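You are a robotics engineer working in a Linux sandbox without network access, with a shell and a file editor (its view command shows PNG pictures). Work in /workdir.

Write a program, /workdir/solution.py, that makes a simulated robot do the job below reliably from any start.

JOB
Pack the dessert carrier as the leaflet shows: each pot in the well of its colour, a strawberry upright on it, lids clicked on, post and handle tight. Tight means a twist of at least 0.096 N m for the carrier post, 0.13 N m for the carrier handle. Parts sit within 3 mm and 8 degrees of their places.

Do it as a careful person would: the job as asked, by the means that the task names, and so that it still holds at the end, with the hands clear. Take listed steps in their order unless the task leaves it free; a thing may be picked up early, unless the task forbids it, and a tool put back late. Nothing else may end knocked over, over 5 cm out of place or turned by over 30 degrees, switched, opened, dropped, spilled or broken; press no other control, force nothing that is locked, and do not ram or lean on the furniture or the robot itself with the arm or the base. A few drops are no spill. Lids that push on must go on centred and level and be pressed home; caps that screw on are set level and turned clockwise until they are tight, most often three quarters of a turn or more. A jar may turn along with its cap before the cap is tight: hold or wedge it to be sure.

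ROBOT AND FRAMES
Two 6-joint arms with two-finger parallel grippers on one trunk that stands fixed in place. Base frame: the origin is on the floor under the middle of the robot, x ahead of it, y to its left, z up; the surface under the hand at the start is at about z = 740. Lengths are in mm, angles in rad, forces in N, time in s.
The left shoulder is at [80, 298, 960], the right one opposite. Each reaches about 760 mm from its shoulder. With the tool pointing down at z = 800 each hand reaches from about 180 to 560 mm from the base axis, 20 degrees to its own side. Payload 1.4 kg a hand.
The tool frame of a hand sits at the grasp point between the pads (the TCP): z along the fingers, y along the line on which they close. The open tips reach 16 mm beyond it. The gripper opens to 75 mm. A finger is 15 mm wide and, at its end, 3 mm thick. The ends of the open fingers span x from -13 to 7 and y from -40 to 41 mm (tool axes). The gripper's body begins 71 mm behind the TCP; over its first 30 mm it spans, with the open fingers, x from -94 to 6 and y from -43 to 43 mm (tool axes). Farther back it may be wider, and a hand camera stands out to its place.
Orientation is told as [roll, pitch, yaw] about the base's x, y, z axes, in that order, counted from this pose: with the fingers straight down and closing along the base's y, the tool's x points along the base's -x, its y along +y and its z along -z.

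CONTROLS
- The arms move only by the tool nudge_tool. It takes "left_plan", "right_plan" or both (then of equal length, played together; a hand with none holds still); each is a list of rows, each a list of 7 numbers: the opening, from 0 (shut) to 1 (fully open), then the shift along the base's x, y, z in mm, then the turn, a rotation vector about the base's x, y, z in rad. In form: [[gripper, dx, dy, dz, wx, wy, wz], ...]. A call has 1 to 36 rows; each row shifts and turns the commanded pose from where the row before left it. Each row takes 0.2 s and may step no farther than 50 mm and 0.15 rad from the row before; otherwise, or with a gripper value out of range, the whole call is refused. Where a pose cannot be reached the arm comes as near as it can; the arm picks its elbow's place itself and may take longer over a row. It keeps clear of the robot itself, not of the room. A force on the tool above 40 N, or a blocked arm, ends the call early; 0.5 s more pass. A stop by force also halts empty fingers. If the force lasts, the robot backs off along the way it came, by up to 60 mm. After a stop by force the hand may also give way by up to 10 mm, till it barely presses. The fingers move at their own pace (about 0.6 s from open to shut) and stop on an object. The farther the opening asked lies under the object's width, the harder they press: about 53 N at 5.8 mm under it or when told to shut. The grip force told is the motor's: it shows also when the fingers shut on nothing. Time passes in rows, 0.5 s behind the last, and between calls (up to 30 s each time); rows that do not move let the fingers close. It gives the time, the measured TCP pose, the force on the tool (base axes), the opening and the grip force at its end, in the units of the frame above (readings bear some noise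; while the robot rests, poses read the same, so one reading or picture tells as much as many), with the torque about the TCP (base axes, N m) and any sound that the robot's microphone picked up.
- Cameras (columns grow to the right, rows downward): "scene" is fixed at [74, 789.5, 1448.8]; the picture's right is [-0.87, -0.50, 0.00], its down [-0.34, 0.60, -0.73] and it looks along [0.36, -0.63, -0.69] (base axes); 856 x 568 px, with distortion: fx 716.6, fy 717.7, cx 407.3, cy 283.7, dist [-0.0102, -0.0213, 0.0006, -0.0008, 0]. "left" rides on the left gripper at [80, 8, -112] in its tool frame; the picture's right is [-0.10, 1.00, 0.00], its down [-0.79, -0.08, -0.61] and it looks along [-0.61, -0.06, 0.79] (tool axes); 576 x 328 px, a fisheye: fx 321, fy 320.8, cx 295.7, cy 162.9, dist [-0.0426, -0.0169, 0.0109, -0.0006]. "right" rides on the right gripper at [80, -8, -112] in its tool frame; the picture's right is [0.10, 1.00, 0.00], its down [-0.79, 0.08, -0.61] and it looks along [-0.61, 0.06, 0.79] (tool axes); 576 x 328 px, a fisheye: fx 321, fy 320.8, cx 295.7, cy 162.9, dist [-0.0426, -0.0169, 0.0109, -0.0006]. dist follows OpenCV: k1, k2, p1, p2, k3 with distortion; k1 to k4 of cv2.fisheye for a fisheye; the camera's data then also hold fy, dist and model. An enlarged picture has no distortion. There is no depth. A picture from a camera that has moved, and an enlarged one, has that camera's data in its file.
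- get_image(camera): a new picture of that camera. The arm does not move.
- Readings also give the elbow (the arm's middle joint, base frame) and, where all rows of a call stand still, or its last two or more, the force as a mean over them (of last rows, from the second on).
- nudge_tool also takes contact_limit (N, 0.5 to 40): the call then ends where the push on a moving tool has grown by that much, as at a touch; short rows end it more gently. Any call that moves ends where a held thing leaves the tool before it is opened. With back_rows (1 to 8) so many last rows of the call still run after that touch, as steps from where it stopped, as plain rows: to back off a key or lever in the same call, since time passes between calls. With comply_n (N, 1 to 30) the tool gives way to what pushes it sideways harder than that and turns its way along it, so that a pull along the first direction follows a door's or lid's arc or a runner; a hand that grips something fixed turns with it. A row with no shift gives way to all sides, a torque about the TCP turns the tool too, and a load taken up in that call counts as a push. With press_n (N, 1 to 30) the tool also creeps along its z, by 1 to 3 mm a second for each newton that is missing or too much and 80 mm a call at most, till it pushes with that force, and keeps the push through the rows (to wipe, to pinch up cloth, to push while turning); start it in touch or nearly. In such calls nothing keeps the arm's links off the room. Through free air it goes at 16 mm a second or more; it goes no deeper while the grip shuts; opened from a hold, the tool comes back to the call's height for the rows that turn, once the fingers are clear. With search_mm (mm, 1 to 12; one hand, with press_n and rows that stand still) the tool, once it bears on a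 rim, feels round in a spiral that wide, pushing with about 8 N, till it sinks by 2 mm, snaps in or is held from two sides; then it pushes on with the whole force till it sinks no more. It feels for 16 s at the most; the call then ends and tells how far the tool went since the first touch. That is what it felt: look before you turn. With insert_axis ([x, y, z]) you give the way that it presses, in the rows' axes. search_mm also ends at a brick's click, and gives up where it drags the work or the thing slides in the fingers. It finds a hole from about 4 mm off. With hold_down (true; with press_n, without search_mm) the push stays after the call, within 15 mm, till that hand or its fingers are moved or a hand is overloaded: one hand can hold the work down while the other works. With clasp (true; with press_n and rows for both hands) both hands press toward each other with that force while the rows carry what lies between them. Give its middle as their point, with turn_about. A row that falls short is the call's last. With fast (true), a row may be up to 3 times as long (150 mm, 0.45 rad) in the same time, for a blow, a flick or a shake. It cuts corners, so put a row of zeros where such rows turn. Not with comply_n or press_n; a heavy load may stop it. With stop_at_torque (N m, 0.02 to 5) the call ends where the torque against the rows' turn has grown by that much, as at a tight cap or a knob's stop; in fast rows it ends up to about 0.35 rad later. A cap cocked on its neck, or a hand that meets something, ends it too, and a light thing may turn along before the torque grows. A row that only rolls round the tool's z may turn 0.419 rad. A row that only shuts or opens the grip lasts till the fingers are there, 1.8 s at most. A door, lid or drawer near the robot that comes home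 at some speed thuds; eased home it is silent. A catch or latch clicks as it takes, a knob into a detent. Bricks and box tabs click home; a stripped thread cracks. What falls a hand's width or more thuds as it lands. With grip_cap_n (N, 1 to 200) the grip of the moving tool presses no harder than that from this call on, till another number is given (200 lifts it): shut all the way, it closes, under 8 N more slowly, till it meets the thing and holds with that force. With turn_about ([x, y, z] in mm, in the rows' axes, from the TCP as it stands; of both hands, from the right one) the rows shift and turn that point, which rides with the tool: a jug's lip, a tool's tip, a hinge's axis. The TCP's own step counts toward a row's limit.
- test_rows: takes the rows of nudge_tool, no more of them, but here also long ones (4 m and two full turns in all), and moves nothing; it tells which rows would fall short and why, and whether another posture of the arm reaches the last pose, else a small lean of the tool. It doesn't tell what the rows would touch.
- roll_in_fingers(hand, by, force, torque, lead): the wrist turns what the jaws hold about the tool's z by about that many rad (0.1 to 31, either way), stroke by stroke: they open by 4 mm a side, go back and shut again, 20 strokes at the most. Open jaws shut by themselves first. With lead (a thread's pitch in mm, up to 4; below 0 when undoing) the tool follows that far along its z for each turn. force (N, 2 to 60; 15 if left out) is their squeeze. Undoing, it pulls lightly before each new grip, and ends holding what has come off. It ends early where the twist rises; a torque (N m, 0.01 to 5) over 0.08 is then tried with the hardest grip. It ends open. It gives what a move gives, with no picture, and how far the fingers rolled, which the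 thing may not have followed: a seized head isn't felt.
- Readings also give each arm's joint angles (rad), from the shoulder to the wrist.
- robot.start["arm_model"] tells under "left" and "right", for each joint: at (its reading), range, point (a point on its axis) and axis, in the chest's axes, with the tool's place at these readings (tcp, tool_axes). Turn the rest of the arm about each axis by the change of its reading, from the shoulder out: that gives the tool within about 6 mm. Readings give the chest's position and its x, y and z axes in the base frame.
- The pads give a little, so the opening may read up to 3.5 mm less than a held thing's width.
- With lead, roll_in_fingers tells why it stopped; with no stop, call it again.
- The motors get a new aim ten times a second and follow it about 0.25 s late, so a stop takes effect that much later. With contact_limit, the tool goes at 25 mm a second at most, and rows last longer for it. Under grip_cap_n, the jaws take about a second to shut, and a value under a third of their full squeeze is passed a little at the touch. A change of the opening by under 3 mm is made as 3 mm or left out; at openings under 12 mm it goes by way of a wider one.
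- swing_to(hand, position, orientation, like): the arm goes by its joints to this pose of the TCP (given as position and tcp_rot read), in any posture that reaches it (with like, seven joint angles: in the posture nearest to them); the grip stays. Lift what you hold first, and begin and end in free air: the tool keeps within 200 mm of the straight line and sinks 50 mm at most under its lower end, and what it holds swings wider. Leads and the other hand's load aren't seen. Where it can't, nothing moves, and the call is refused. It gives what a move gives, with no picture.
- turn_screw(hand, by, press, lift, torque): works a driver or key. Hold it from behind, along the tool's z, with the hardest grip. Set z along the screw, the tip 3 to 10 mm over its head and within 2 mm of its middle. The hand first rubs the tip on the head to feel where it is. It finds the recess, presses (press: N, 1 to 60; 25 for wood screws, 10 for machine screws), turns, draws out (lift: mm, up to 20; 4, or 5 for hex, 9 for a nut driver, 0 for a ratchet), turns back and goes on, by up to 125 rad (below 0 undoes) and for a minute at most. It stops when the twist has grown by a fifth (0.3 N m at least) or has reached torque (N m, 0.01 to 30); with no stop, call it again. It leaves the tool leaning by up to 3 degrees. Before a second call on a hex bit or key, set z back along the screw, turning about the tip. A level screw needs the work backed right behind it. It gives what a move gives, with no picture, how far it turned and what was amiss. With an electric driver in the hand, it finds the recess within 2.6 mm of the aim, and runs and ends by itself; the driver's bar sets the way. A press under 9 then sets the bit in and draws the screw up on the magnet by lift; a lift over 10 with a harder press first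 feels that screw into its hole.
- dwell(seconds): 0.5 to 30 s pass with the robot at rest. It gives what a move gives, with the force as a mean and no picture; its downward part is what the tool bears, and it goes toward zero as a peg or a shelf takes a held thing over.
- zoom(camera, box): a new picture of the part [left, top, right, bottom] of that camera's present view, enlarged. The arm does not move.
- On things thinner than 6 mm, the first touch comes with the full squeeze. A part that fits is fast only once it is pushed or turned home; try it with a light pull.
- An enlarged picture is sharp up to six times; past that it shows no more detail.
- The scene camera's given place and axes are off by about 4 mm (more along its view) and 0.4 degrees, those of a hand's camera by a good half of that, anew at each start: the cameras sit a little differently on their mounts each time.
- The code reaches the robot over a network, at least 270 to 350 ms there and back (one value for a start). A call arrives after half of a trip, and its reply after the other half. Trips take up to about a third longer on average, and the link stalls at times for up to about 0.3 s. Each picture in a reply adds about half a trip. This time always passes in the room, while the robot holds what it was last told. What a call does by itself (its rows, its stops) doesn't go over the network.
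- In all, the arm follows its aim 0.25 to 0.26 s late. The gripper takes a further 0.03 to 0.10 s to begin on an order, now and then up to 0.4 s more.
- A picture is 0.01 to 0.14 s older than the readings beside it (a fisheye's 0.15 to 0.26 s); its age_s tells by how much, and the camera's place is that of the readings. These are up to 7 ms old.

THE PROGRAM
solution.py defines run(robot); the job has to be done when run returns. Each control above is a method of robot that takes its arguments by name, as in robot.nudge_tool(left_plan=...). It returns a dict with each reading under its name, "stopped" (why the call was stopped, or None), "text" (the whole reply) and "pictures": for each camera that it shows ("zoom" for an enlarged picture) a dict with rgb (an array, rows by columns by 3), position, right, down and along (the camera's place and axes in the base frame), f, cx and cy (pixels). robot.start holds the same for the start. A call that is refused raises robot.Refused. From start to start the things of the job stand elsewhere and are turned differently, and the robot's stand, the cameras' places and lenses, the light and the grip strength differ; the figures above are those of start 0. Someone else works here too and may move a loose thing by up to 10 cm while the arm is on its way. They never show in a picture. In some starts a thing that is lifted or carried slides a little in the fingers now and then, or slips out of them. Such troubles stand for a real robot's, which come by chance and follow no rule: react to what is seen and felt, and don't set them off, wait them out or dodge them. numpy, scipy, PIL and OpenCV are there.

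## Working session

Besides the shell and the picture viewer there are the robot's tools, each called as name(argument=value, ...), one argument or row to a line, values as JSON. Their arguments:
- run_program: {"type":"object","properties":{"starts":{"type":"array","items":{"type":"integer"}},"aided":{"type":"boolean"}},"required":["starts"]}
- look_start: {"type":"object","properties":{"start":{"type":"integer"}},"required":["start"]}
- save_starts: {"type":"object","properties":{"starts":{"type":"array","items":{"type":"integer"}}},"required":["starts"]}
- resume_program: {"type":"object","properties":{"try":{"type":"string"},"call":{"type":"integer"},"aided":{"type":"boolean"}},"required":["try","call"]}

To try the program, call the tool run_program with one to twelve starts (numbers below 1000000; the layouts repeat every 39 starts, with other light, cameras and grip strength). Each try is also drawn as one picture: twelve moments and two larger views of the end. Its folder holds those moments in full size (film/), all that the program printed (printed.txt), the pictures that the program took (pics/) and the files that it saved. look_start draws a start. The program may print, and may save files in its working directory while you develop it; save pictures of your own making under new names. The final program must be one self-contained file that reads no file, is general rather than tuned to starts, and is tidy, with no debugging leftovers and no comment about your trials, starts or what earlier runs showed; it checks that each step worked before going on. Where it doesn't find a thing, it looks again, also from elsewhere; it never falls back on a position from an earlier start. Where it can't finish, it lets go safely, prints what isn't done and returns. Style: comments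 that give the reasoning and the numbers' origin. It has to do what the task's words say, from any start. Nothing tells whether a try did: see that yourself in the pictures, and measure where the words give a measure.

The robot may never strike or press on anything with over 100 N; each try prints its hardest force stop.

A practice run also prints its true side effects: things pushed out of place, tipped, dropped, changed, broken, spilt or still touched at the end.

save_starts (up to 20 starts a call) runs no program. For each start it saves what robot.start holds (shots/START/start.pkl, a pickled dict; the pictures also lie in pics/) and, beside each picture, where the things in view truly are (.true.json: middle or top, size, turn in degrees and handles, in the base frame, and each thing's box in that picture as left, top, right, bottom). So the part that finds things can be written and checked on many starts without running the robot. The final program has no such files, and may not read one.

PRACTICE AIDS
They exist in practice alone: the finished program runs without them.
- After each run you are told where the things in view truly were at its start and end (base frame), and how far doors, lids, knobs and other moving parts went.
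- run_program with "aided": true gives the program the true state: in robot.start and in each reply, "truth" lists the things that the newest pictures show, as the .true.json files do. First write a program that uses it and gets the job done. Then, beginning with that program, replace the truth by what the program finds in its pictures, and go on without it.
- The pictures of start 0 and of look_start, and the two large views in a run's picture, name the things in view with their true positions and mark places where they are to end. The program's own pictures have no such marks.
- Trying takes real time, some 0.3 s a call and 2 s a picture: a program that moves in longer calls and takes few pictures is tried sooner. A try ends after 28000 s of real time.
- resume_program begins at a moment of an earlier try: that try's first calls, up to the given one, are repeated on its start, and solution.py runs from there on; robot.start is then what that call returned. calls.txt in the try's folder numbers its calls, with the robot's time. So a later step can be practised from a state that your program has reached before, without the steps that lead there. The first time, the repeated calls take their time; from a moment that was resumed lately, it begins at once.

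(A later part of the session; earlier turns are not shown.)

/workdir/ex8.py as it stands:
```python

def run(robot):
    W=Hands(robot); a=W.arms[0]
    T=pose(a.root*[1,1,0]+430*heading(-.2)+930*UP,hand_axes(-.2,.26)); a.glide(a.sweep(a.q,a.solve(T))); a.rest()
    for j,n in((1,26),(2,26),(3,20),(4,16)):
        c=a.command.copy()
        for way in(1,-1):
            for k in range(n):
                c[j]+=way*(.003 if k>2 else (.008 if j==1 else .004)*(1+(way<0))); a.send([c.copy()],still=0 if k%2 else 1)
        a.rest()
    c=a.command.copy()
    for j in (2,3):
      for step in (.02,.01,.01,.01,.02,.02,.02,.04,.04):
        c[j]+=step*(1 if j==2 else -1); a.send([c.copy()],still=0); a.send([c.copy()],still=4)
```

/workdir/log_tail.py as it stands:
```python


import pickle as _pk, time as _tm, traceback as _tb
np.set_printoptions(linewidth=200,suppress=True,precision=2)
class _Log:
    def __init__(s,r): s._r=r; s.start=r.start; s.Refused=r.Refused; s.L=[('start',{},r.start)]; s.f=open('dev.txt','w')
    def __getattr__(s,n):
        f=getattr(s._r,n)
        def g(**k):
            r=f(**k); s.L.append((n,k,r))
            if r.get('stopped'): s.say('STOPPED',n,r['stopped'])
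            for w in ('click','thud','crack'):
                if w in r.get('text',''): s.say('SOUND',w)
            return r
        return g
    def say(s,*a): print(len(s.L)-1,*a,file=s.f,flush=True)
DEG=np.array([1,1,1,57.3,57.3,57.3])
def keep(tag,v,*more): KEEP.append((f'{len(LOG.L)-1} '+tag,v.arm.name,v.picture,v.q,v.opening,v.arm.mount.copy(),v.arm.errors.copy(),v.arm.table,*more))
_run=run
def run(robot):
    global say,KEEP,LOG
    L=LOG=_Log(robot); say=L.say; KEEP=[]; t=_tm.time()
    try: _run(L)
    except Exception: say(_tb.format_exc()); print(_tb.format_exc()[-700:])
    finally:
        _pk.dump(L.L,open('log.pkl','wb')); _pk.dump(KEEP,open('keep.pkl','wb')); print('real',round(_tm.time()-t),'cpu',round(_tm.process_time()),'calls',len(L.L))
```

View /workdir/v/a.png

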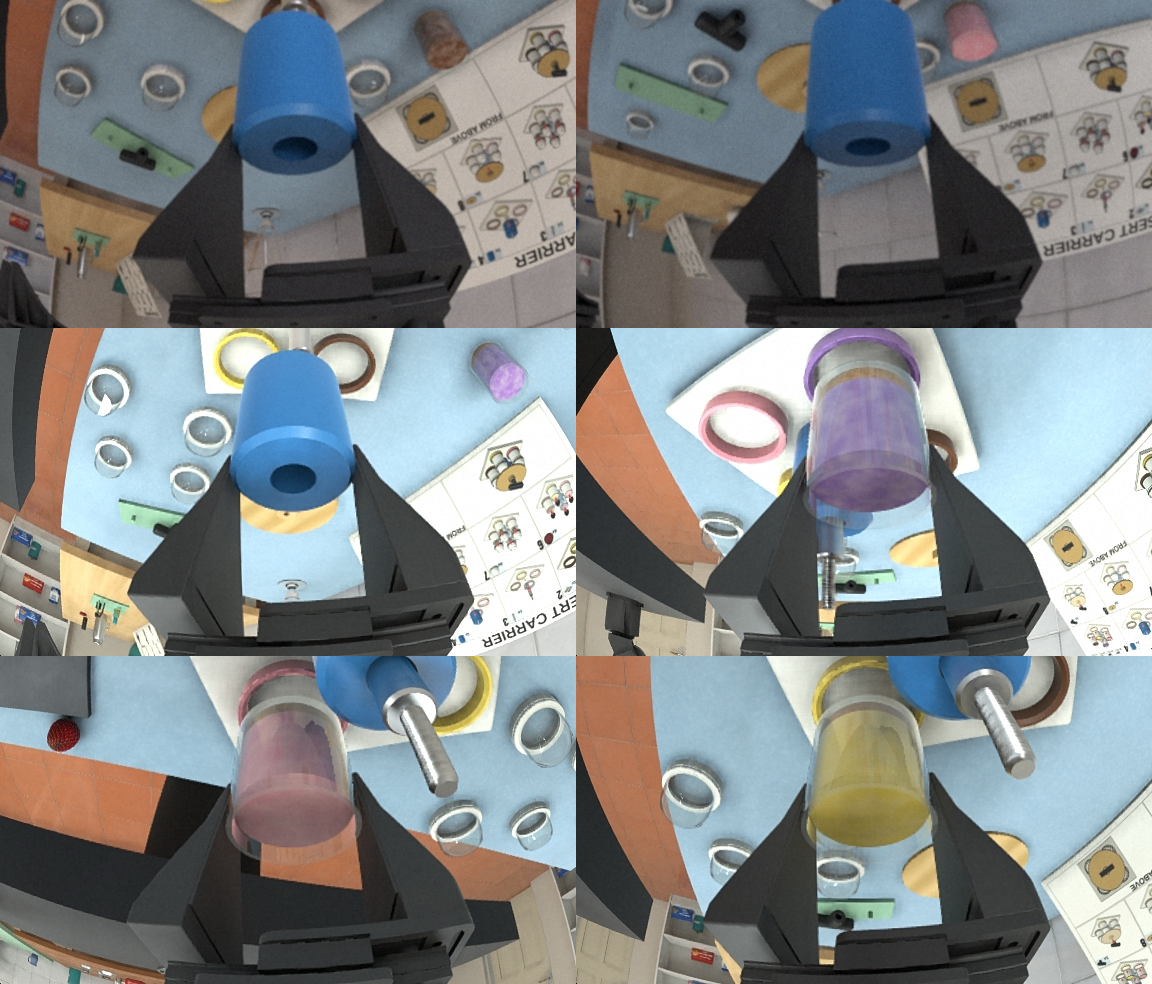

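```bash
cd /workdir && ls && wc -l src/*.py ex7.py ex8.py log_tail.py dev.py && cat mk.sh lg.sh && cat src/a_geom.py src/b_vision.py
```

```text
__pycache__
an1.py
an2.py
col1.py
dev.py
dv.py
ex1.py
ex2.py
ex3.py
ex4.py
ex5.py
ex6.py
ex7.py
ex8.py
fit0.py
kin.py
layouts.py
lg.sh
log_tail.py
m1.py
m2.py
m3.py
mk.sh
pics
plot.py
runs
shots
solution.py
src
start0
t1.py
t2.py
t_cal.py
t_det.py
t_fing.py
t_fing2.py
t_fing3.py
t_fing4.py
t_fit.py
t_h.py
t_h2.py
t_k.py
t_lay.py
t_n.py
t_post.py
t_post2.py
t_shape.py
t_stiff.py
t_survey.py
t_top.py
tools_sheet.py
v
   79 src/a_geom.py
  277 src/b_vision.py
  349 src/c_arm.py
  161 src/d_things.py
  197 src/e_world.py
  372 src/f_hands.py
   64 ex7.py
   14 ex8.py
   26 log_tail.py
   45 dev.py
 1584 total
#!/bin/sh
cat src/*.py "$@" log_tail.py > solution.py && python3 -m py_compile solution.py && wc -l solution.py
#!/bin/sh
# lg.sh run pattern [width]
grep -E "$2" runs/$1/dev.txt | sed 's/  */ /g; s/\[ /[/g; s/ \]/]/g' | cut -c1-${3:-150}
import itertools
from typing import NamedTuple

import cv2
import numpy as np
from scipy.ndimage import gaussian_filter1d, map_coordinates
from scipy.optimize import least_squares
from scipy.spatial.transform import Rotation

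TABLE = 740.0
UP = np.array([0.0, 0.0, 1.0])
DOWN_AXES = np.diag([-1.0, 1.0, -1.0])  # tool axes at roll = pitch = yaw = 0


# ------------------------------------------------------------------ geometry

def rot(vector):
    return cv2.Rodrigues(np.asarray(vector, float))[0]


def rotvec(matrix):
    return Rotation.from_matrix(matrix).as_rotvec()


def pose(position=(0, 0, 0), axes=None):
    out = np.eye(4)
    out[:3, 3] = position
    if axes is not None:
        out[:3, :3] = axes
    return out


def inv(frame):
    return pose(-frame[:3, :3].T @ frame[:3, 3], frame[:3, :3].T)


def apply(frame, points):
    return np.asarray(points, float) @ frame[:3, :3].T + frame[:3, 3]


def nudged(frame, step):
    """The frame shifted by step[:3] and turned by step[3:] about its own origin, in outer axes."""
    return pose(frame[:3, 3] + step[:3], rot(step[3:]) @ frame[:3, :3])


def shifted(frame, shift):
    return pose(frame[:3, 3] + shift, frame[:3, :3])


def gap(frame, origin):
    """The step that takes origin to frame."""
    return np.r_[frame[:3, 3] - origin[:3, 3], rotvec(frame[:3, :3] @ origin[:3, :3].T)]


def upright(x, y, z=TABLE, yaw=0.0):
    return pose((x, y, z), rot(yaw * UP))


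def yaw_of(frame):
    return np.arctan2(frame[1, 0], frame[0, 0])


def hand_axes(yaw, lean=0.0):
    """Tool axes: yaw about the vertical; lean > 0 points the fingers away from the camera."""
    return rot(yaw * UP) @ rot([0, -lean, 0]) @ DOWN_AXES


def wrap(angle, period=2 * np.pi):
    return (angle + period / 2) % period - period / 2


def norm(vector):
    return np.linalg.norm(vector, axis=-1)


def heading(angle):
    return np.array([np.cos(angle), np.sin(angle), 0.0])


# -------------------------------------------------------------------- colour

# Colours relative to the table top's, which cancels each camera's cast and exposure:
# (log R/G, log B/G, least and greatest log brightness, spread of the first two).
PALETTE = {
    "table": [(0.0, 0.0, -0.55, 0.2, 0.035)],
    "white": [(0.19, -0.15, -0.15, 0.5, 0.04)],
    "black": [(0.18, -0.11, -2.2, -0.75, 0.06)],
    "grey": [(0.15, -0.07, -0.75, -0.35, 0.04)],
    "yellow": [(0.24, -0.72, -0.55, 0.25, 0.06), (0.22, -0.52, -0.35, 0.25, 0.055)],
    "pink": [(0.48, -0.04, -0.4, 0.3, 0.05), (0.60, 0.0, -0.5, 0.1, 0.05), (0.38, -0.04, -0.3, 0.25, 0.04)],
    "purple": [(0.28, 0.18, -0.55, 0.1, 0.06), (0.42, 0.38, -0.8, -0.1, 0.07)],
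    "brown": [(0.36, -0.23, -0.75, -0.2, 0.06), (0.56, -0.36, -1.3, -0.45, 0.07)],
    "red": [(1.2, -0.12, -1.6, -0.6, 0.17)],
    "blue": [(-0.48, 0.29, -0.9, -0.1, 0.09)],
    "wood": [(0.34, -0.48, -0.4, 0.15, 0.04)],
    "green": [(-0.06, -0.29, -0.4, 0.15, 0.045)],
    "floor": [(0.68, -0.38, -0.45, 0.1, 0.06)],
}
FLAVOURS = ("yellow", "pink", "purple", "brown")
DARK = 8.0  # added before taking logarithms, so that the grain in dark pixels stays small


def log_colour(rgb, table):
    level = np.log(rgb + DARK) - np.log(table + DARK)
    return np.stack([level[..., 0] - level[..., 1], level[..., 2] - level[..., 1], level.mean(-1)])


class View:
    """A picture with its lens, its colour classes and the camera's pose (x right, y down, z along)."""

    def __init__(self, picture, frame):
        self.picture, self.frame = picture, frame
        self.rgb = picture["rgb"].astype(np.float32)
        self.height, self.width = self.rgb.shape[:2]
        self.hidden = np.zeros((self.height, self.width), np.uint8)
        self.classes, self.grids, self.table = {}, {}, None

    def pixels(self, points):
        """Where points, given in the camera's frame, appear."""
        lens, (x, y, z) = self.picture, np.moveaxis(points, -1, 0)
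        k = lens.get("dist")
        if lens.get("model") == "fisheye":
            radius = np.maximum(np.hypot(x, y), 1e-9)
            angle = np.minimum(np.arctan2(radius, z), 1.5)
            scale = angle * np.polyval([k[3], k[2], k[1], k[0], 1], angle ** 2) / radius
            u, v = x * scale, y * scale
        else:
            u, v = x / np.maximum(z, 1), y / np.maximum(z, 1)
            if k is not None:
                r2 = np.minimum(u * u + v * v, 1.5)
                scale = np.polyval([k[4], k[1], k[0], 1], r2)
                u, v = (u * scale + 2 * k[2] * u * v + k[3] * (r2 + 2 * u * u),
                        v * scale + 2 * k[3] * u * v + k[2] * (r2 + 2 * v * v))
        return np.stack([lens["cx"] + lens["f"] * u, lens["cy"] + lens.get("fy", lens["f"]) * v], -1)

    def project(self, points):
        return self.pixels(apply(inv(self.frame), points))

    def visible(self, uv):
        u, v = np.moveaxis(np.rint(uv).astype(int), -1, 0)
        inside = (u >= 2) & (v >= 2) & (u < self.width - 2) & (v < self.height - 2)
        return inside & (self.hidden[v.clip(0, self.height - 1), u.clip(0, self.width - 1)] == 0)

    def sample(self, image, uv):
        return map_coordinates(image, [uv[..., 1], uv[..., 0]], order=1, mode="nearest")

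    def classify(self, table=None):
        """Find the table's colour (near an earlier one, if given) and share each pixel among the classes."""
        smooth = cv2.GaussianBlur(self.rgb, (0, 0), 0.6)
        few = smooth[::3, ::3][self.hidden[::3, ::3] == 0]
        if table is None:  # the table is the commonest colour that is bluer than it is red
            blue = few[(few[:, 2] > 1.06 * few[:, 0]) & (few[:, 2] < 1.8 * few[:, 0]) & (few[:, 1] > few[:, 0])
                       & (few[:, 1] > 60)]
            table = np.median(blue if len(blue) > 50 else few, axis=0)
        for spread in (0.08, 0.05):
            u, v, level = log_colour(few, table)
            same = few[(np.hypot(u, v) < spread) & (abs(level) < 0.5)]
            if len(same) > 400:
                same = same[same[:, 1] >= np.percentile(same[:, 1], 25)]  # without the shadows
                table = np.median(same, axis=0)
        self.table, self.colour = table, log_colour(smooth, table).astype(np.float32)
        scores = {}
        for name, kinds in PALETTE.items():
            best = np.full(self.hidden.shape, 1e3, np.float32)
            for u, v, low, high, spread in kinds:
                shades = [(u, v, low, high)]
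                for level in np.arange(high, low, -0.1):  # bright shades are clipped in overexposed pictures
                    rgb = (table + DARK) * np.exp(np.array([u, 0, v]) - (u + v) / 3 + level) - DARK
                    if rgb.max() > 255 and (rgb.min() < 215 or name in ("table", "white")):
                        clipped = log_colour(np.minimum(rgb, 255), table)
                        shades.append((*clipped, clipped[2]))
                for a, b, low, high in np.float32(shades):
                    outside = self.colour[2] - self.colour[2].clip(low, high)
                    best = np.minimum(best, ((self.colour[0] - a) ** 2 + (self.colour[1] - b) ** 2)
                                      / np.float32(spread ** 2) + outside ** 2 * 100)
            scores[name] = 1 / (1 + best / 4) ** 4
        total = sum(scores.values()) + 1e-4
        self.classes = {name: score / total for name, score in scores.items()}
        return self

    def share(self, names):
        if names not in self.classes:
            self.classes[names] = sum(self.classes[name] for name in names)
        return self.classes[names]


# ------------------------------------------------------------------ outlines

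RING = np.linspace(0, 2 * np.pi, 72, endpoint=False)


def lathe(profile, at=(0, 0, 0)):
    """Points on the circles (radius, height) of a turned shape."""
    return np.vstack([np.c_[r * np.cos(RING), r * np.sin(RING), np.full(len(RING), z)] for r, z in profile]) + at


def rounded_box(half, radius, at):
    arc = np.linspace(0, np.pi / 2, 4)
    corner = np.array([[np.cos(a) * np.cos(b), np.cos(a) * np.sin(b), np.sin(a)] for a in arc for b in arc])
    corner = corner * radius + np.array(half) - radius
    return np.vstack([corner * sign for sign in itertools.product((1, -1), repeat=3)]) + at


def seen_from(eye, points, target):
    """Pinhole picture of points from eye, looking at target; its axes are right-handed like a camera's."""
    along = (target - eye) / norm(target - eye)
    right = np.cross([0.31, 0.9, 0.13], along)
    right /= norm(right)
    rays = points - eye
    flat = np.c_[rays @ right, rays @ np.cross(along, right)]
    return (1000 * flat / np.maximum(rays @ along, 1)[:, None]).astype(np.float32)


def within(polygon, points, margin=0.0):
    """Which points lie inside a convex polygon, or less than margin outside it."""
    hull = cv2.convexHull(polygon)[:, 0]
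    edge = np.roll(hull, -1, axis=0) - hull
    normal = np.c_[edge[:, 1], -edge[:, 0]] / np.maximum(norm(edge), 1e-9)[:, None]
    return ((points @ normal.T - (hull * normal).sum(1)) < margin).all(1)


class Body:
    """A convex piece of a thing; its silhouette has the colours `inside` on one side, `outside` on the other.

    Where it is `faint`, a mere step in shade counts as an edge too, if less. With no colours
    given, it is a mirror that looks darker than what lies behind it.
    """

    def __init__(self, points, inside=None, outside=None, count=60, faint=False):
        self.points, self.inside, self.outside, self.count, self.faint = points, inside, outside, count, faint

    def outline(self, eye):
        """Points on the silhouette and directions along it (clockwise in the picture)."""
        flat = seen_from(eye, self.points, self.points.mean(0))
        first = cv2.convexHull(flat, returnPoints=False)[:, 0]
        second = np.roll(first, -1)
        length = norm(flat[second] - flat[first])
        ends = np.cumsum(length)
        marks = (np.arange(self.count) + 0.5) * ends[-1] / self.count
        k = np.searchsorted(ends, marks)
        step = self.points[second[k]] - self.points[first[k]]
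        return self.points[second[k]] - step * ((ends[k] - marks) / length[k])[:, None], step

    def covers(self, eye, points, margin=8.0):
        target = self.points.mean(0)
        return within(seen_from(eye, self.points, target), seen_from(eye, points, target), margin)


class Hole(Body):
    """What shows through a stack of circles; `inside` is the colour seen through them."""

    def outline(self, eye):
        circles = self.points.reshape(-1, len(RING), 3)
        flat = seen_from(eye, self.points, self.points.mean(0)).reshape(len(circles), -1, 2)
        points, steps = [], []
        for k, circle in enumerate(circles):
            keep = np.arange(len(RING)) % max(1, len(RING) // self.count) == 0
            for other in set(range(len(circles))) - {k}:
                keep &= within(flat[other], flat[k])
            turn = np.sign(cv2.contourArea(flat[k], oriented=True))
            points.append(circle[keep])
            steps.append(turn * (np.roll(circle, -1, axis=0) - np.roll(circle, 1, axis=0))[keep])
        return np.vstack(points), np.vstack(steps)


def find_edges(view, uv, normal, body, reach):
    """Along each outward normal: the offset of the step between the body's colours, and how clear it is."""
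    pace = 0.5 if reach < 10 else 1.0
    side = int(round(2.0 / pace))
    offsets = np.arange(-reach - 3, reach + 3 + pace / 2, pace)
    line = uv[:, None] + normal[:, None] * offsets[None, :, None]
    along = normal[:, None, ::-1] * [-1, 1]
    lines = np.stack([line - along, line, line + along])
    colours = np.stack([view.sample(view.rgb[..., c], lines).mean(0) for c in range(3)], -1)
    if body.inside or body.outside:
        inner = view.sample(view.share(body.inside), lines).mean(0) if body.inside else None
        outer = view.sample(view.share(body.outside), lines).mean(0) if body.outside else None
        inner, outer = 1 - outer if inner is None else inner, 1 - inner if outer is None else outer
        if body.faint:
            inner, outer = (inner, np.maximum(outer, 0.4)) if body.inside else (np.maximum(inner, 0.4), outer)
        step = np.roll(inner, side, axis=1) * np.roll(outer, -side, axis=1)
    else:
        level = np.log(colours.mean(-1) + DARK)
        step = np.clip(5 * (np.roll(level, -side, axis=1) - np.roll(level, side, axis=1)), 0, 1)
    change = gaussian_filter1d(colours, 0.6 / pace, axis=1, order=1) / pace
    slope = norm(change) / view.table.mean()
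    score = step * np.minimum(slope, 0.08) * np.exp(-0.5 * (offsets / reach) ** 2) * (abs(offsets) <= reach)
    row, k = np.arange(len(uv)), score.argmax(1).clip(3, len(offsets) - 4)
    clear = step[row, k] * (slope[row, k] > 0.02)
    # The edge lies where the colour changes fastest from the one side's to the other's.
    far = (k + 2 * side).clip(0, len(offsets) - 1), (k - 2 * side).clip(0, len(offsets) - 1)
    rate = (change * (colours[row, far[0]] - colours[row, far[1]])[:, None]).sum(-1)
    for _ in range(side + 1):
        k = (k + np.argmax([rate[row, k - 1], rate[row, k], rate[row, k + 1]], axis=0) - 1).clip(1, len(offsets) - 2)
    before, peak, after = rate[row, k - 1], rate[row, k], rate[row, k + 1]
    found = offsets[k] + pace * np.clip(0.5 * (before - after) / np.minimum(before - 2 * peak + after, -1e-6), -1, 1)
    return found, clear * view.visible(uv + normal * found[:, None])


class Fit:
    """Moves a model until its outlines lie on the pictures' edges.

    place(x) lists (view, the thing's pose in the camera's frame, bodies, screens); screens are
    bodies in the thing's frame that hide what lies behind them. x stays near `start` within `spread`.
    """

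    def __init__(self, place, start, spread, reaches=(10, 5, 3, 2), first=None):
        self.place, start, spread = place, np.array(start, float), np.array(spread, float)
        self.x = start.copy() if first is None else np.array(first, float)
        self.support, self.count, self.cover = 0.0, 0, np.diag(spread ** 2)
        for reach in reaches:
            self.measure(reach)
            if sum(len(seen[1]) for seen in self.seen) < 6:
                self.support, self.count = 0.0, 0
                return
            clear = np.concatenate([seen[4] for seen in self.seen])
            for scale in (reach / 2, reach / 4, max(0.5, reach / 6)):
                miss = self.misses(self.x)
                slopes = np.stack([(self.misses(self.x + 1e-3 * d) - miss) * 1e3 for d in np.diag(spread)], 1)
                # Neighbouring edge points err alike, so each counts as if it were good to 1.5 px only.
                weight = clear / (1 + (miss / scale) ** 2) ** 2 / 1.5 ** 2
                normal = slopes.T * weight @ slopes + np.eye(len(spread))
                self.x -= spread * np.linalg.solve(normal, slopes.T @ (weight * miss) + (self.x - start) / spread)
        self.cover = np.linalg.inv(normal) * np.outer(spread, spread)
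        self.count = int((abs(self.misses(self.x)) < 1.3).sum())
        self.support = self.count / max(self.expected, 1)

    def measure(self, reach):
        self.seen, self.expected = [], 0
        for index, (view, frame, bodies, screens) in enumerate(self.place(self.x)):
            eye = inv(frame)[:3, 3]
            for body in bodies:
                points, steps = body.outline(eye)
                if not len(points):
                    continue
                uv = view.pixels(apply(frame, points))
                along = view.pixels(apply(frame, points + 0.01 * steps / norm(steps)[:, None])) - uv
                normal = along[:, ::-1] * [1, -1] / np.maximum(norm(along), 1e-9)[:, None]
                keep = view.visible(uv)
                for screen in screens:
                    if screen is not body:
                        keep &= ~screen.covers(eye, points)
                self.expected += keep.sum()
                if keep.any():
                    points, uv, normal = points[keep], uv[keep], normal[keep]
                    found, clear = find_edges(view, uv, normal, body, reach)
                    good = clear > 0.25
                    self.seen.append((index, points[good], (uv + normal * found[:, None])[good], normal[good],
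                                      clear[good]))

    def misses(self, x):
        placed = self.place(x)
        return np.concatenate([((placed[i][0].pixels(apply(placed[i][1], points)) - uv) * normal).sum(1)
                               for i, points, uv, normal, _ in self.seen])
```

```bash
cd /workdir && cat src/c_arm.py
```

```text
# ---------------------------------------------------------------------- arms

# Link lengths as robot.start["arm_model"] gives them, with all joints at zero.
SHOULDER_OUT, UPPER_ARM, FOREARM, ELBOW_KINK, WRIST = 20.0, 264.0, 252.24, 0.2402, 74.0
TCP_FROM_WRIST = np.array([44.0, 0.0, 166.3])
JOINTS = [0, 1, 3, 4, 5, 6]  # of the seven readings; the third is fixed
YAW, SHOULDER, ELBOW, PITCH, SWING, ROLL = range(6)
STIFFNESS = np.array([80.0, 80.0, 80.0, 10.0, 10.0, 10.0])  # N m/rad, from the sag under a known load
OPEN = 75.0

# The true hand is not where it is read. Its error is modelled by joint offsets, joint sag per N m
# and a shift and tilt of the arm's foot; these are their expected sizes.
ERROR_SPREAD = np.array([0.04] * 6 + [0.004, 0.004, 0.012, 0.012] + [3.0] * 3 + [0.012] * 3)

# Friction leaves a joint behind its command by (1, load, way, way * |load|) times these, in rad.
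LAG_GUESS = 1e-3 * np.array([[0, 0, 6, 0], [0, 0, 10, 1.6], [2, 0, 11, 0], [0, 0, 10, 0], [0, 0, 10, 0], [0, 0, 9, 0]])
LAG_SPREAD = 1e-3 * np.array([[1, 1, 2, 1], [4, 0.6, 4, 0.5], [4, 0.6, 4, 0.5], [3, 3, 4, 3], [3, 3, 4, 3], [2, 1, 4, 1]])


class Trouble(Exception):
    """A step did not work."""


def turns(axis, angles):
    return Rotation.from_rotvec(np.outer(np.ravel(angles), np.eye(3)[axis])).as_matrix().reshape(*np.shape(angles), 3, 3)


def finger(width, side):
    """The corners of a finger's tip, middle and root sections (x from, x to, thickness, z), from its silhouette."""
    sections = ((-4.6, 6.9, 2.9, 15.7), (-26, 6.5, 7.8, -10.5), (-46, 7, 22, -45), (-62, 7, 26, -50), (-66, 7, 26, -66))
    return np.array([[(x, side * (width / 2 + y), z) for x in (back, front) for y in (0.15, thick)]
                     for back, front, thick, z in sections])


def hand_screens(width):
    """What the hand hides from its own camera."""
    pieces = [Body(np.vstack(finger(width, side)[k:k + n]), ("black", "grey"), count=40)
              for side in (1, -1) for k, n in ((0, 2), (1, 2), (2, 3))]
    return pieces + [Body(rounded_box((51, 56, 20), 1, (-42, 0, -81)), None)]


class Arm:
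    """One arm: its kinematics, its calibration and moves that make up for joint friction."""

    def __init__(self, robot, name):
        self.robot, self.name, self.side = robot, name, 1 if name == "right" else -1
        model = robot.start["arm_model"][name]
        self.limits = np.array(model["range"])[JOINTS] + [0.04, -0.04]
        self.limits[ELBOW, 0] = 0.55  # short of the straight arm, where small steps need great joint moves
        self.root = np.array([*model["point"][0][:2], robot.start["chest position"][2]])
        self.errors, self.sightings = np.zeros(len(ERROR_SPREAD)), []
        self.lags, self.lag_model = [[] for _ in JOINTS], LAG_GUESS.copy()
        self.read(robot.start)
        self.command, self.way, self.bias = self.q.copy(), np.zeros(6), np.zeros(6)
        self.opening, self.table, self.held, self.parked = min(self.width, OPEN), None, None, False
        self.mount = inv(self.forward(self.q)) @ camera_pose(robot.start["pictures"][name])

    # -- kinematics

    def forward(self, q):
        """The tool's pose for joint angles, as the robot reckons it."""
        q = np.moveaxis(np.asarray(q, float), -1, 0)
        upper, fore, pitch = q[1], q[1] + q[2] - ELBOW_KINK, q[1] + q[2] + q[3]
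        out = SHOULDER_OUT + UPPER_ARM * np.sin(upper) + FOREARM * np.sin(fore) + WRIST * np.sin(pitch)
        up = UPPER_ARM * np.cos(upper) + FOREARM * np.cos(fore) + WRIST * np.cos(pitch)
        yaw = self.side * q[0]
        frame = np.zeros((*np.shape(out), 4, 4))
        frame[..., :3, :3] = (turns(2, yaw) @ turns(1, pitch) @ turns(0, self.side * (q[4] - np.pi / 2))
                              @ turns(2, self.side * q[5]))
        wrist = self.root + np.stack([out * np.cos(yaw), out * np.sin(yaw), up], -1)
        frame[..., :3, 3], frame[..., 3, 3] = wrist + frame[..., :3, :3] @ TCP_FROM_WRIST, 1
        return frame

    def wrist_angles(self, yaw, axes):
        local = turns(2, -yaw) @ axes
        return (np.arctan2(-local[..., 0, 2], -local[..., 2, 2]) + np.pi,
                np.pi / 2 - self.side * np.arcsin(local[..., 1, 2].clip(-1, 1)),
                self.side * np.arctan2(local[..., 1, 0], local[..., 1, 1]))

    def backward(self, frame):
        x, y, z = np.moveaxis(frame[..., :3, 3] - frame[..., :3, :3] @ TCP_FROM_WRIST - self.root, -1, 0)
        yaw = np.arctan2(y, x)
        pitch, swing, roll = self.wrist_angles(yaw, frame[..., :3, :3])
        out, up = np.hypot(x, y) - SHOULDER_OUT - WRIST * np.sin(pitch), z - WRIST * np.cos(pitch)
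        bend = np.arccos(np.clip((out ** 2 + up ** 2 - UPPER_ARM ** 2 - FOREARM ** 2) / (2 * UPPER_ARM * FOREARM), -1, 1))
        upper = np.arctan2(out, up) - np.arctan2(FOREARM * np.sin(bend), UPPER_ARM + FOREARM * np.cos(bend))
        return np.stack([self.side * yaw, upper, bend + ELBOW_KINK, pitch - upper - bend - ELBOW_KINK, swing, roll], -1)

    @staticmethod
    def loads(q):
        """Rough gravity torques (N m) on the joints, for links of about a kilogram each."""
        q = np.moveaxis(np.asarray(q, float), -1, 0)
        pitch = q[1] + q[2] + q[3]
        hand = np.sin(pitch) * (1.0 + 0.6 * np.sin(q[4]))
        elbow = 5.2 * np.sin(q[1] + q[2] - ELBOW_KINK) + hand
        return np.stack([0 * hand, 8.5 * np.sin(q[1]) + elbow, elbow, hand, 0.6 * np.cos(pitch) * np.cos(q[4]), 0 * hand], -1)

    def bends(self, q, errors):
        return errors[:6] + self.loads(q) * np.r_[0, errors[6:10], 0]

    def foot(self, errors):
        return nudged(pose(self.root), errors[10:]) @ pose(-self.root)

    def tool(self, q=None, errors=None):
        """Where the tool truly is."""
        q, errors = self.q if q is None else q, self.errors if errors is None else errors
        return self.foot(errors) @ self.forward(q + self.bends(q, errors))

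    def solve(self, frame):
        """The joint readings at which the tool truly is at frame."""
        true = self.backward(inv(self.foot(self.errors)) @ frame)
        return true - self.bends(true - self.bends(true, self.errors), self.errors)

    def room(self, q):
        """How far the joints are from their limits; negative where a pose is out of reach."""
        return np.minimum(q - self.limits[:, 0], self.limits[:, 1] - q).min(-1)

    def slopes(self, q, point=(0, 0, 0), model=None):
        """Shift of a point of the tool, and the tool's turn, per rad of each joint."""
        frames = (model or self.tool)(q + 1e-5 * np.vstack([np.zeros(6), np.eye(6)])) @ pose(point)
        return np.stack([gap(frame, frames[0]) for frame in frames[1:]], 1) / 1e-5

    # -- readings and rows

    def read(self, reply):
        """Blend the joint readings (good to 0.8 mrad) with the tool's (0.2 mm, 0.5 mrad)."""
        q = np.array(reply[self.name + "_joint angles"])[JOINTS]
        frame = pose(reply[self.name + "_position"],
                     Rotation.from_euler("xyz", reply[self.name + "_tcp_rot"]).as_matrix() @ DOWN_AXES)
        weight = np.array([4e-3] * 3 + [1.6] * 3)
        slopes = self.slopes(q, model=self.forward) * weight[:, None]
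        self.q = q + np.linalg.solve(slopes.T @ slopes + np.eye(6), slopes.T @ (gap(frame, self.forward(q)) * weight))
        self.width, self.squeeze = reply[self.name + "_width"], reply[self.name + "_gripper_force"]
        self.force, self.torque = np.array(reply[self.name + "_force"]), np.array(reply[self.name + "_torque"])
        self.reply = reply

    def send(self, commands, still=2, **options):
        """Command a series of joint angles, one to a row; False if the robot stopped early."""
        rows, last = [], self.forward(self.command)
        for frame in self.forward(commands):
            step = gap(frame, last)
            parts = int(max(norm(step[:3]) / 49.5, norm(step[3:]) / 0.149)) + 1
            rows += [step / parts] * parts
            last = frame
        rows = [[self.opening / OPEN, *map(float, row)] for row in rows + [np.zeros(6)] * still]
        for first in range(0, len(rows), 36):
            self.read(self.robot.nudge_tool(**{self.name + "_plan": rows[first:first + 36]}, **options))
            if self.reply["stopped"]:
                self.resync()
                return False
        self.command = np.array(commands[-1])
        return True

    def resync(self):
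        """After a stop the robot's commanded pose is unknown: give it a known one, where the arm is."""
        reply = self.reply
        self.command, self.way, self.bias = self.q.copy(), np.zeros(6), np.zeros(6)
        frame = self.forward(self.q)
        angles = Rotation.from_matrix(frame[:3, :3] @ DOWN_AXES).as_euler("xyz")
        try:
            self.read(self.robot.swing_to(hand=self.name, position=frame[:3, 3].tolist(), orientation=angles.tolist(),
                                          like=list(reply[self.name + "_joint angles"])))
        except self.robot.Refused:
            pass
        self.reply = reply

    # -- friction

    def lag_terms(self, q, way):
        load = self.loads(q)
        return np.stack([np.ones(6), load, way, way * abs(load)], -1)

    def lag(self, q, way):
        return (self.lag_terms(q, way) * self.lag_model).sum(1)

    def learn_lag(self, moved):
        """Refit the friction of the joints that have just slid to rest in free air."""
        terms = self.lag_terms(self.q, self.way)
        for k in np.flatnonzero(moved):
            lag = self.command[k] - self.q[k]
            if abs(lag - terms[k] @ self.lag_model[k]) < 0.025:
                self.lags[k] = self.lags[k][-40:] + [np.r_[terms[k] * LAG_SPREAD[k], lag - terms[k] @ LAG_GUESS[k]]]
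                data = np.array(self.lags[k]) / 0.003
                change = np.linalg.solve(data[:, :4].T @ data[:, :4] + np.eye(4), data[:, :4].T @ data[:, 4])
                self.lag_model[k] = LAG_GUESS[k] + change * LAG_SPREAD[k]

    def follow(self, path, free=True, extra=0.0, **options):
        """Go through joint angles, each joint's command leading it by its friction, plus `extra`."""
        commands, reached, slid, bias = [], self.q.copy(), np.zeros(6), self.bias
        for q, more in zip(path, np.broadcast_to(extra, np.shape(path))):
            moves = abs(q - reached) > 5e-4
            way = np.where(moves, np.sign(q - reached), self.way)
            slid = np.where(way == self.way, slid, 0) + abs(q - reached) * moves
            # A joint that goes on the way it came keeps, for a while, the lag that it was seen to have.
            bias = np.where(way == self.way, bias, 0) * np.exp(-abs(q - reached) / 0.3)
            self.way, reached = way, np.where(moves, q, reached)
            # A joint that is to stay is commanded to the middle of its friction, where it sticks best.
            commands.append(reached + self.lag(reached, way * (slid > 0)) + bias * (slid > 0) + more)
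        before = self.q
        done = self.send(np.array(commands), **options)
        self.bias = bias * done
        if done and free:
            self.learn_lag(slid > 0.012)
            seen = (self.command - self.q - self.lag(self.q, self.way)).clip(-0.02, 0.02)
            self.bias = np.where((slid > 0) & ((abs(self.q - before) > 0.0015) | (seen * self.way > 0)), seen, bias)
        return done

    def glide(self, *legs, speed=46.0, **options):
        """Follow lines of joint angles at up to `speed` mm a row, easing in and out of each."""
        steps = [self.q]
        for leg in legs:
            path = np.vstack([steps[-1], leg])
            frames = self.forward(path)
            turn = Rotation.from_matrix(frames[1:, :3, :3] @ frames[:-1, :3, :3].transpose(0, 2, 1)).magnitude()
            rows = np.r_[0, np.cumsum(np.maximum(norm(np.diff(frames[:, :3, 3], axis=0)) / speed, turn / 0.135) + 1e-9)]
            count = np.arange(int(rows[-1]) + 3 if rows[-1] > 0.01 else 1)
            marks = np.cumsum(np.minimum(np.minimum((count + 1) / 2, (len(count) - count) ** 1.5 / 6), 1))
            steps += list(np.stack([np.interp(marks * rows[-1] / marks[-1], rows, angle) for angle in path.T], 1))
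        return self.follow(np.array(steps[1:]), **options)

    # -- moves

    def line(self, start, end):
        """Joint angles along a straight line between two poses of the tool."""
        step = gap(end, start)
        shares = np.linspace(0, 1, int(max(norm(step[:3]) / 8, norm(step[3:]) / 0.05)) + 2)[1:]
        return self.solve(np.array([nudged(start, share * step) for share in shares]))

    def sweep(self, start, end):
        """Joint angles from one posture to another, with the hand kept level in between."""
        shares = np.linspace(0, 1, int(abs(end - start).max() / 0.04) + 2)[1:, None]
        path = start + shares * (end - start)
        axes = self.forward(path)[:, :3, :3]
        up = np.einsum("nij,nj->ni", axes, (1 - shares) * self.forward(start)[2, :3] + shares * axes[-1, 2])
        axes = Rotation.from_rotvec(np.cross(up / norm(up)[:, None], UP)).as_matrix() @ axes
        pitch, swing, roll = self.wrist_angles(self.side * path[:, YAW], axes)
        path[:, PITCH:] = np.c_[pitch - path[:, SHOULDER] - path[:, ELBOW], swing, roll]
        return path.clip(*(self.limits + [-0.03, 0.03]).T)

    def above(self, frame, height):
        """The pose raised to a height, and drawn in or pushed out until it is within reach."""
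        if height <= frame[2, 3]:
            return frame
        out = (frame[:3, 3] - self.root) * [1, 1, 0]
        shifts = [UP * (height - frame[2, 3]) * rise + out / norm(out) * reach
                  for rise in (1, 0.7, 0.4) for reach in sorted(range(-160, 100, 10), key=abs)]
        frames = np.array([shifted(frame, shift) for shift in shifts] + [frame])
        return frames[np.argmax(np.r_[self.room(self.solve(frames))[:-1] > 0, True])]

    def nearest(self, target, point=(0, 0, 0), tilt=0.02, height=0.3):
        """Joint angles that bring a point of the tool to its place at the target pose, moving few joints.

        The wrist's joints stop more exactly than the great ones, so they do the work as long as the
        tool's attitude stays within `tilt` and the point's height within `height`.
        """
        goal, weight = target @ pose(point), np.array([1, 1, 0.3 / height, 5, 5, 5])
        for joints in ([PITCH, SWING], [PITCH, SWING, ROLL], [SHOULDER, PITCH, SWING], [SHOULDER, PITCH, SWING, ROLL],
                       [YAW, SHOULDER, PITCH, SWING, ROLL], [SHOULDER, ELBOW, PITCH, SWING, ROLL]):
            q = self.q.copy()
            for _ in range(3):
                miss = gap(goal, self.tool(q) @ pose(point))
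                q[joints] += np.linalg.lstsq(self.slopes(q, point)[:, joints] * weight[:, None], miss * weight, rcond=None)[0]
            miss = gap(goal, self.tool(q) @ pose(point))
            if (norm(miss[:2]) < 0.3 and abs(miss[2]) < height and norm(miss[3:5]) < tilt and abs(miss[5]) < 0.04
                    and self.room(q) > -0.03):
                return q
        return self.solve(target)

    def settle(self, target, point=(0, 0, 0), within=0.8, tilt=0.02, height=2.5, tries=4):
        """Correct the pose until the point is within so many mm of its place; gives the remaining miss."""
        for left in range(tries, -1, -1):
            miss = gap(target @ pose(point), self.tool() @ pose(point))
            if left == 0 or (norm(miss[:2]) < within and abs(miss[2]) < height + 0.5 and norm(miss[3:5]) < 1.3 * tilt
                             and abs(miss[5]) < 0.06):
                return miss
            self.glide([self.nearest(target, point, tilt, height)], speed=8)

    def sink(self, target, point, steer=True):
        """Joint angles that take a point of the tool down to its place at the target pose.

        The great joints only go on downward and the wrist steers, because every joint that
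        turns back or starts to slide adds an error of a millimetre or so.
        """
        q, goal = self.q.copy(), apply(target, point)
        for _ in range(3):
            miss, slopes = goal - apply(self.tool(q), point), self.slopes(q, point)
            q += np.linalg.solve(slopes, [0, 0, miss[2], 0, 0, 0]) * [0, 1, 1, 1, 0, 0]
            if steer:
                q[[PITCH, SWING]] += np.linalg.solve(slopes[:2, [PITCH, SWING]], miss[:2])
        if abs(q - self.q)[SWING] < 0.0012:
            q[SWING] = self.q[SWING]
        return q

    def push(self, q, force, point):
        """What to add to a command so that a point of the tool presses down with a force."""
        return -self.slopes(q, point)[2] / 1000 * force / STIFFNESS

    def grip(self, opening, force=200.0):
        """Move the fingers, pressing with no more than `force`."""
        self.opening = float(np.clip(opening, 0, OPEN))
        self.send([self.command], still=0, grip_cap_n=force)
        for _ in range(6):
            before = self.width
            if abs(self.width - self.opening) < 2:
                break
            self.send([self.command], still=0)
            if abs(self.width - before) < 0.5 and self.squeeze > 0.3 * min(force, 10):
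                break

    def rest(self):
        """Take the friction's lead out of the command, so that nothing pulls on what the hand touches."""
        return self.follow([self.q], free=False, still=0)

    # -- the camera

    def look(self):
        picture = self.robot.get_image(camera=self.name)["pictures"][self.name]
        view = View(picture, self.tool() @ self.mount)
        view.arm, view.q, view.opening = self, self.q.copy(), self.width
        self.mask(view)
        self.table = view.classify(self.table).table
        return view

    def mask(self, view):
        view.hidden[:] = 0
        for body in hand_screens(view.opening):
            outline = view.pixels(apply(inv(self.mount), body.outline(self.mount[:3, 3])[0]))
            cv2.fillPoly(view.hidden, [np.rint(outline).astype(np.int32)], 1)
        view.hidden = cv2.dilate(view.hidden, np.ones((7, 7), np.uint8))

    def calibrate_mount(self, views):
        """Find where the camera sits on the hand from the outline of the open fingers."""
        screens = hand_screens(OPEN)
        edges, rest = [screens[k] for k in (0, 1, 3, 4)], Body(rounded_box((60, 80, 25), 1, (-50, 0, -67)), None)
        for view in views:
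            view.hidden[:] = 0
        fit = Fit(lambda x: [(view, inv(nudged(self.mount, x)), edges, edges + [rest]) for view in views],
                  np.zeros(6), [2.5] * 3 + [0.003] * 3, (12, 6, 3, 2))
        if fit.support > 0.5:
            self.mount = nudged(self.mount, fit.x)
        for view in views:
            self.mask(view)


def camera_pose(picture):
    return pose(picture["position"],
                Rotation.from_matrix(np.array([picture["right"], picture["down"], picture["along"]]).T).as_matrix())
```

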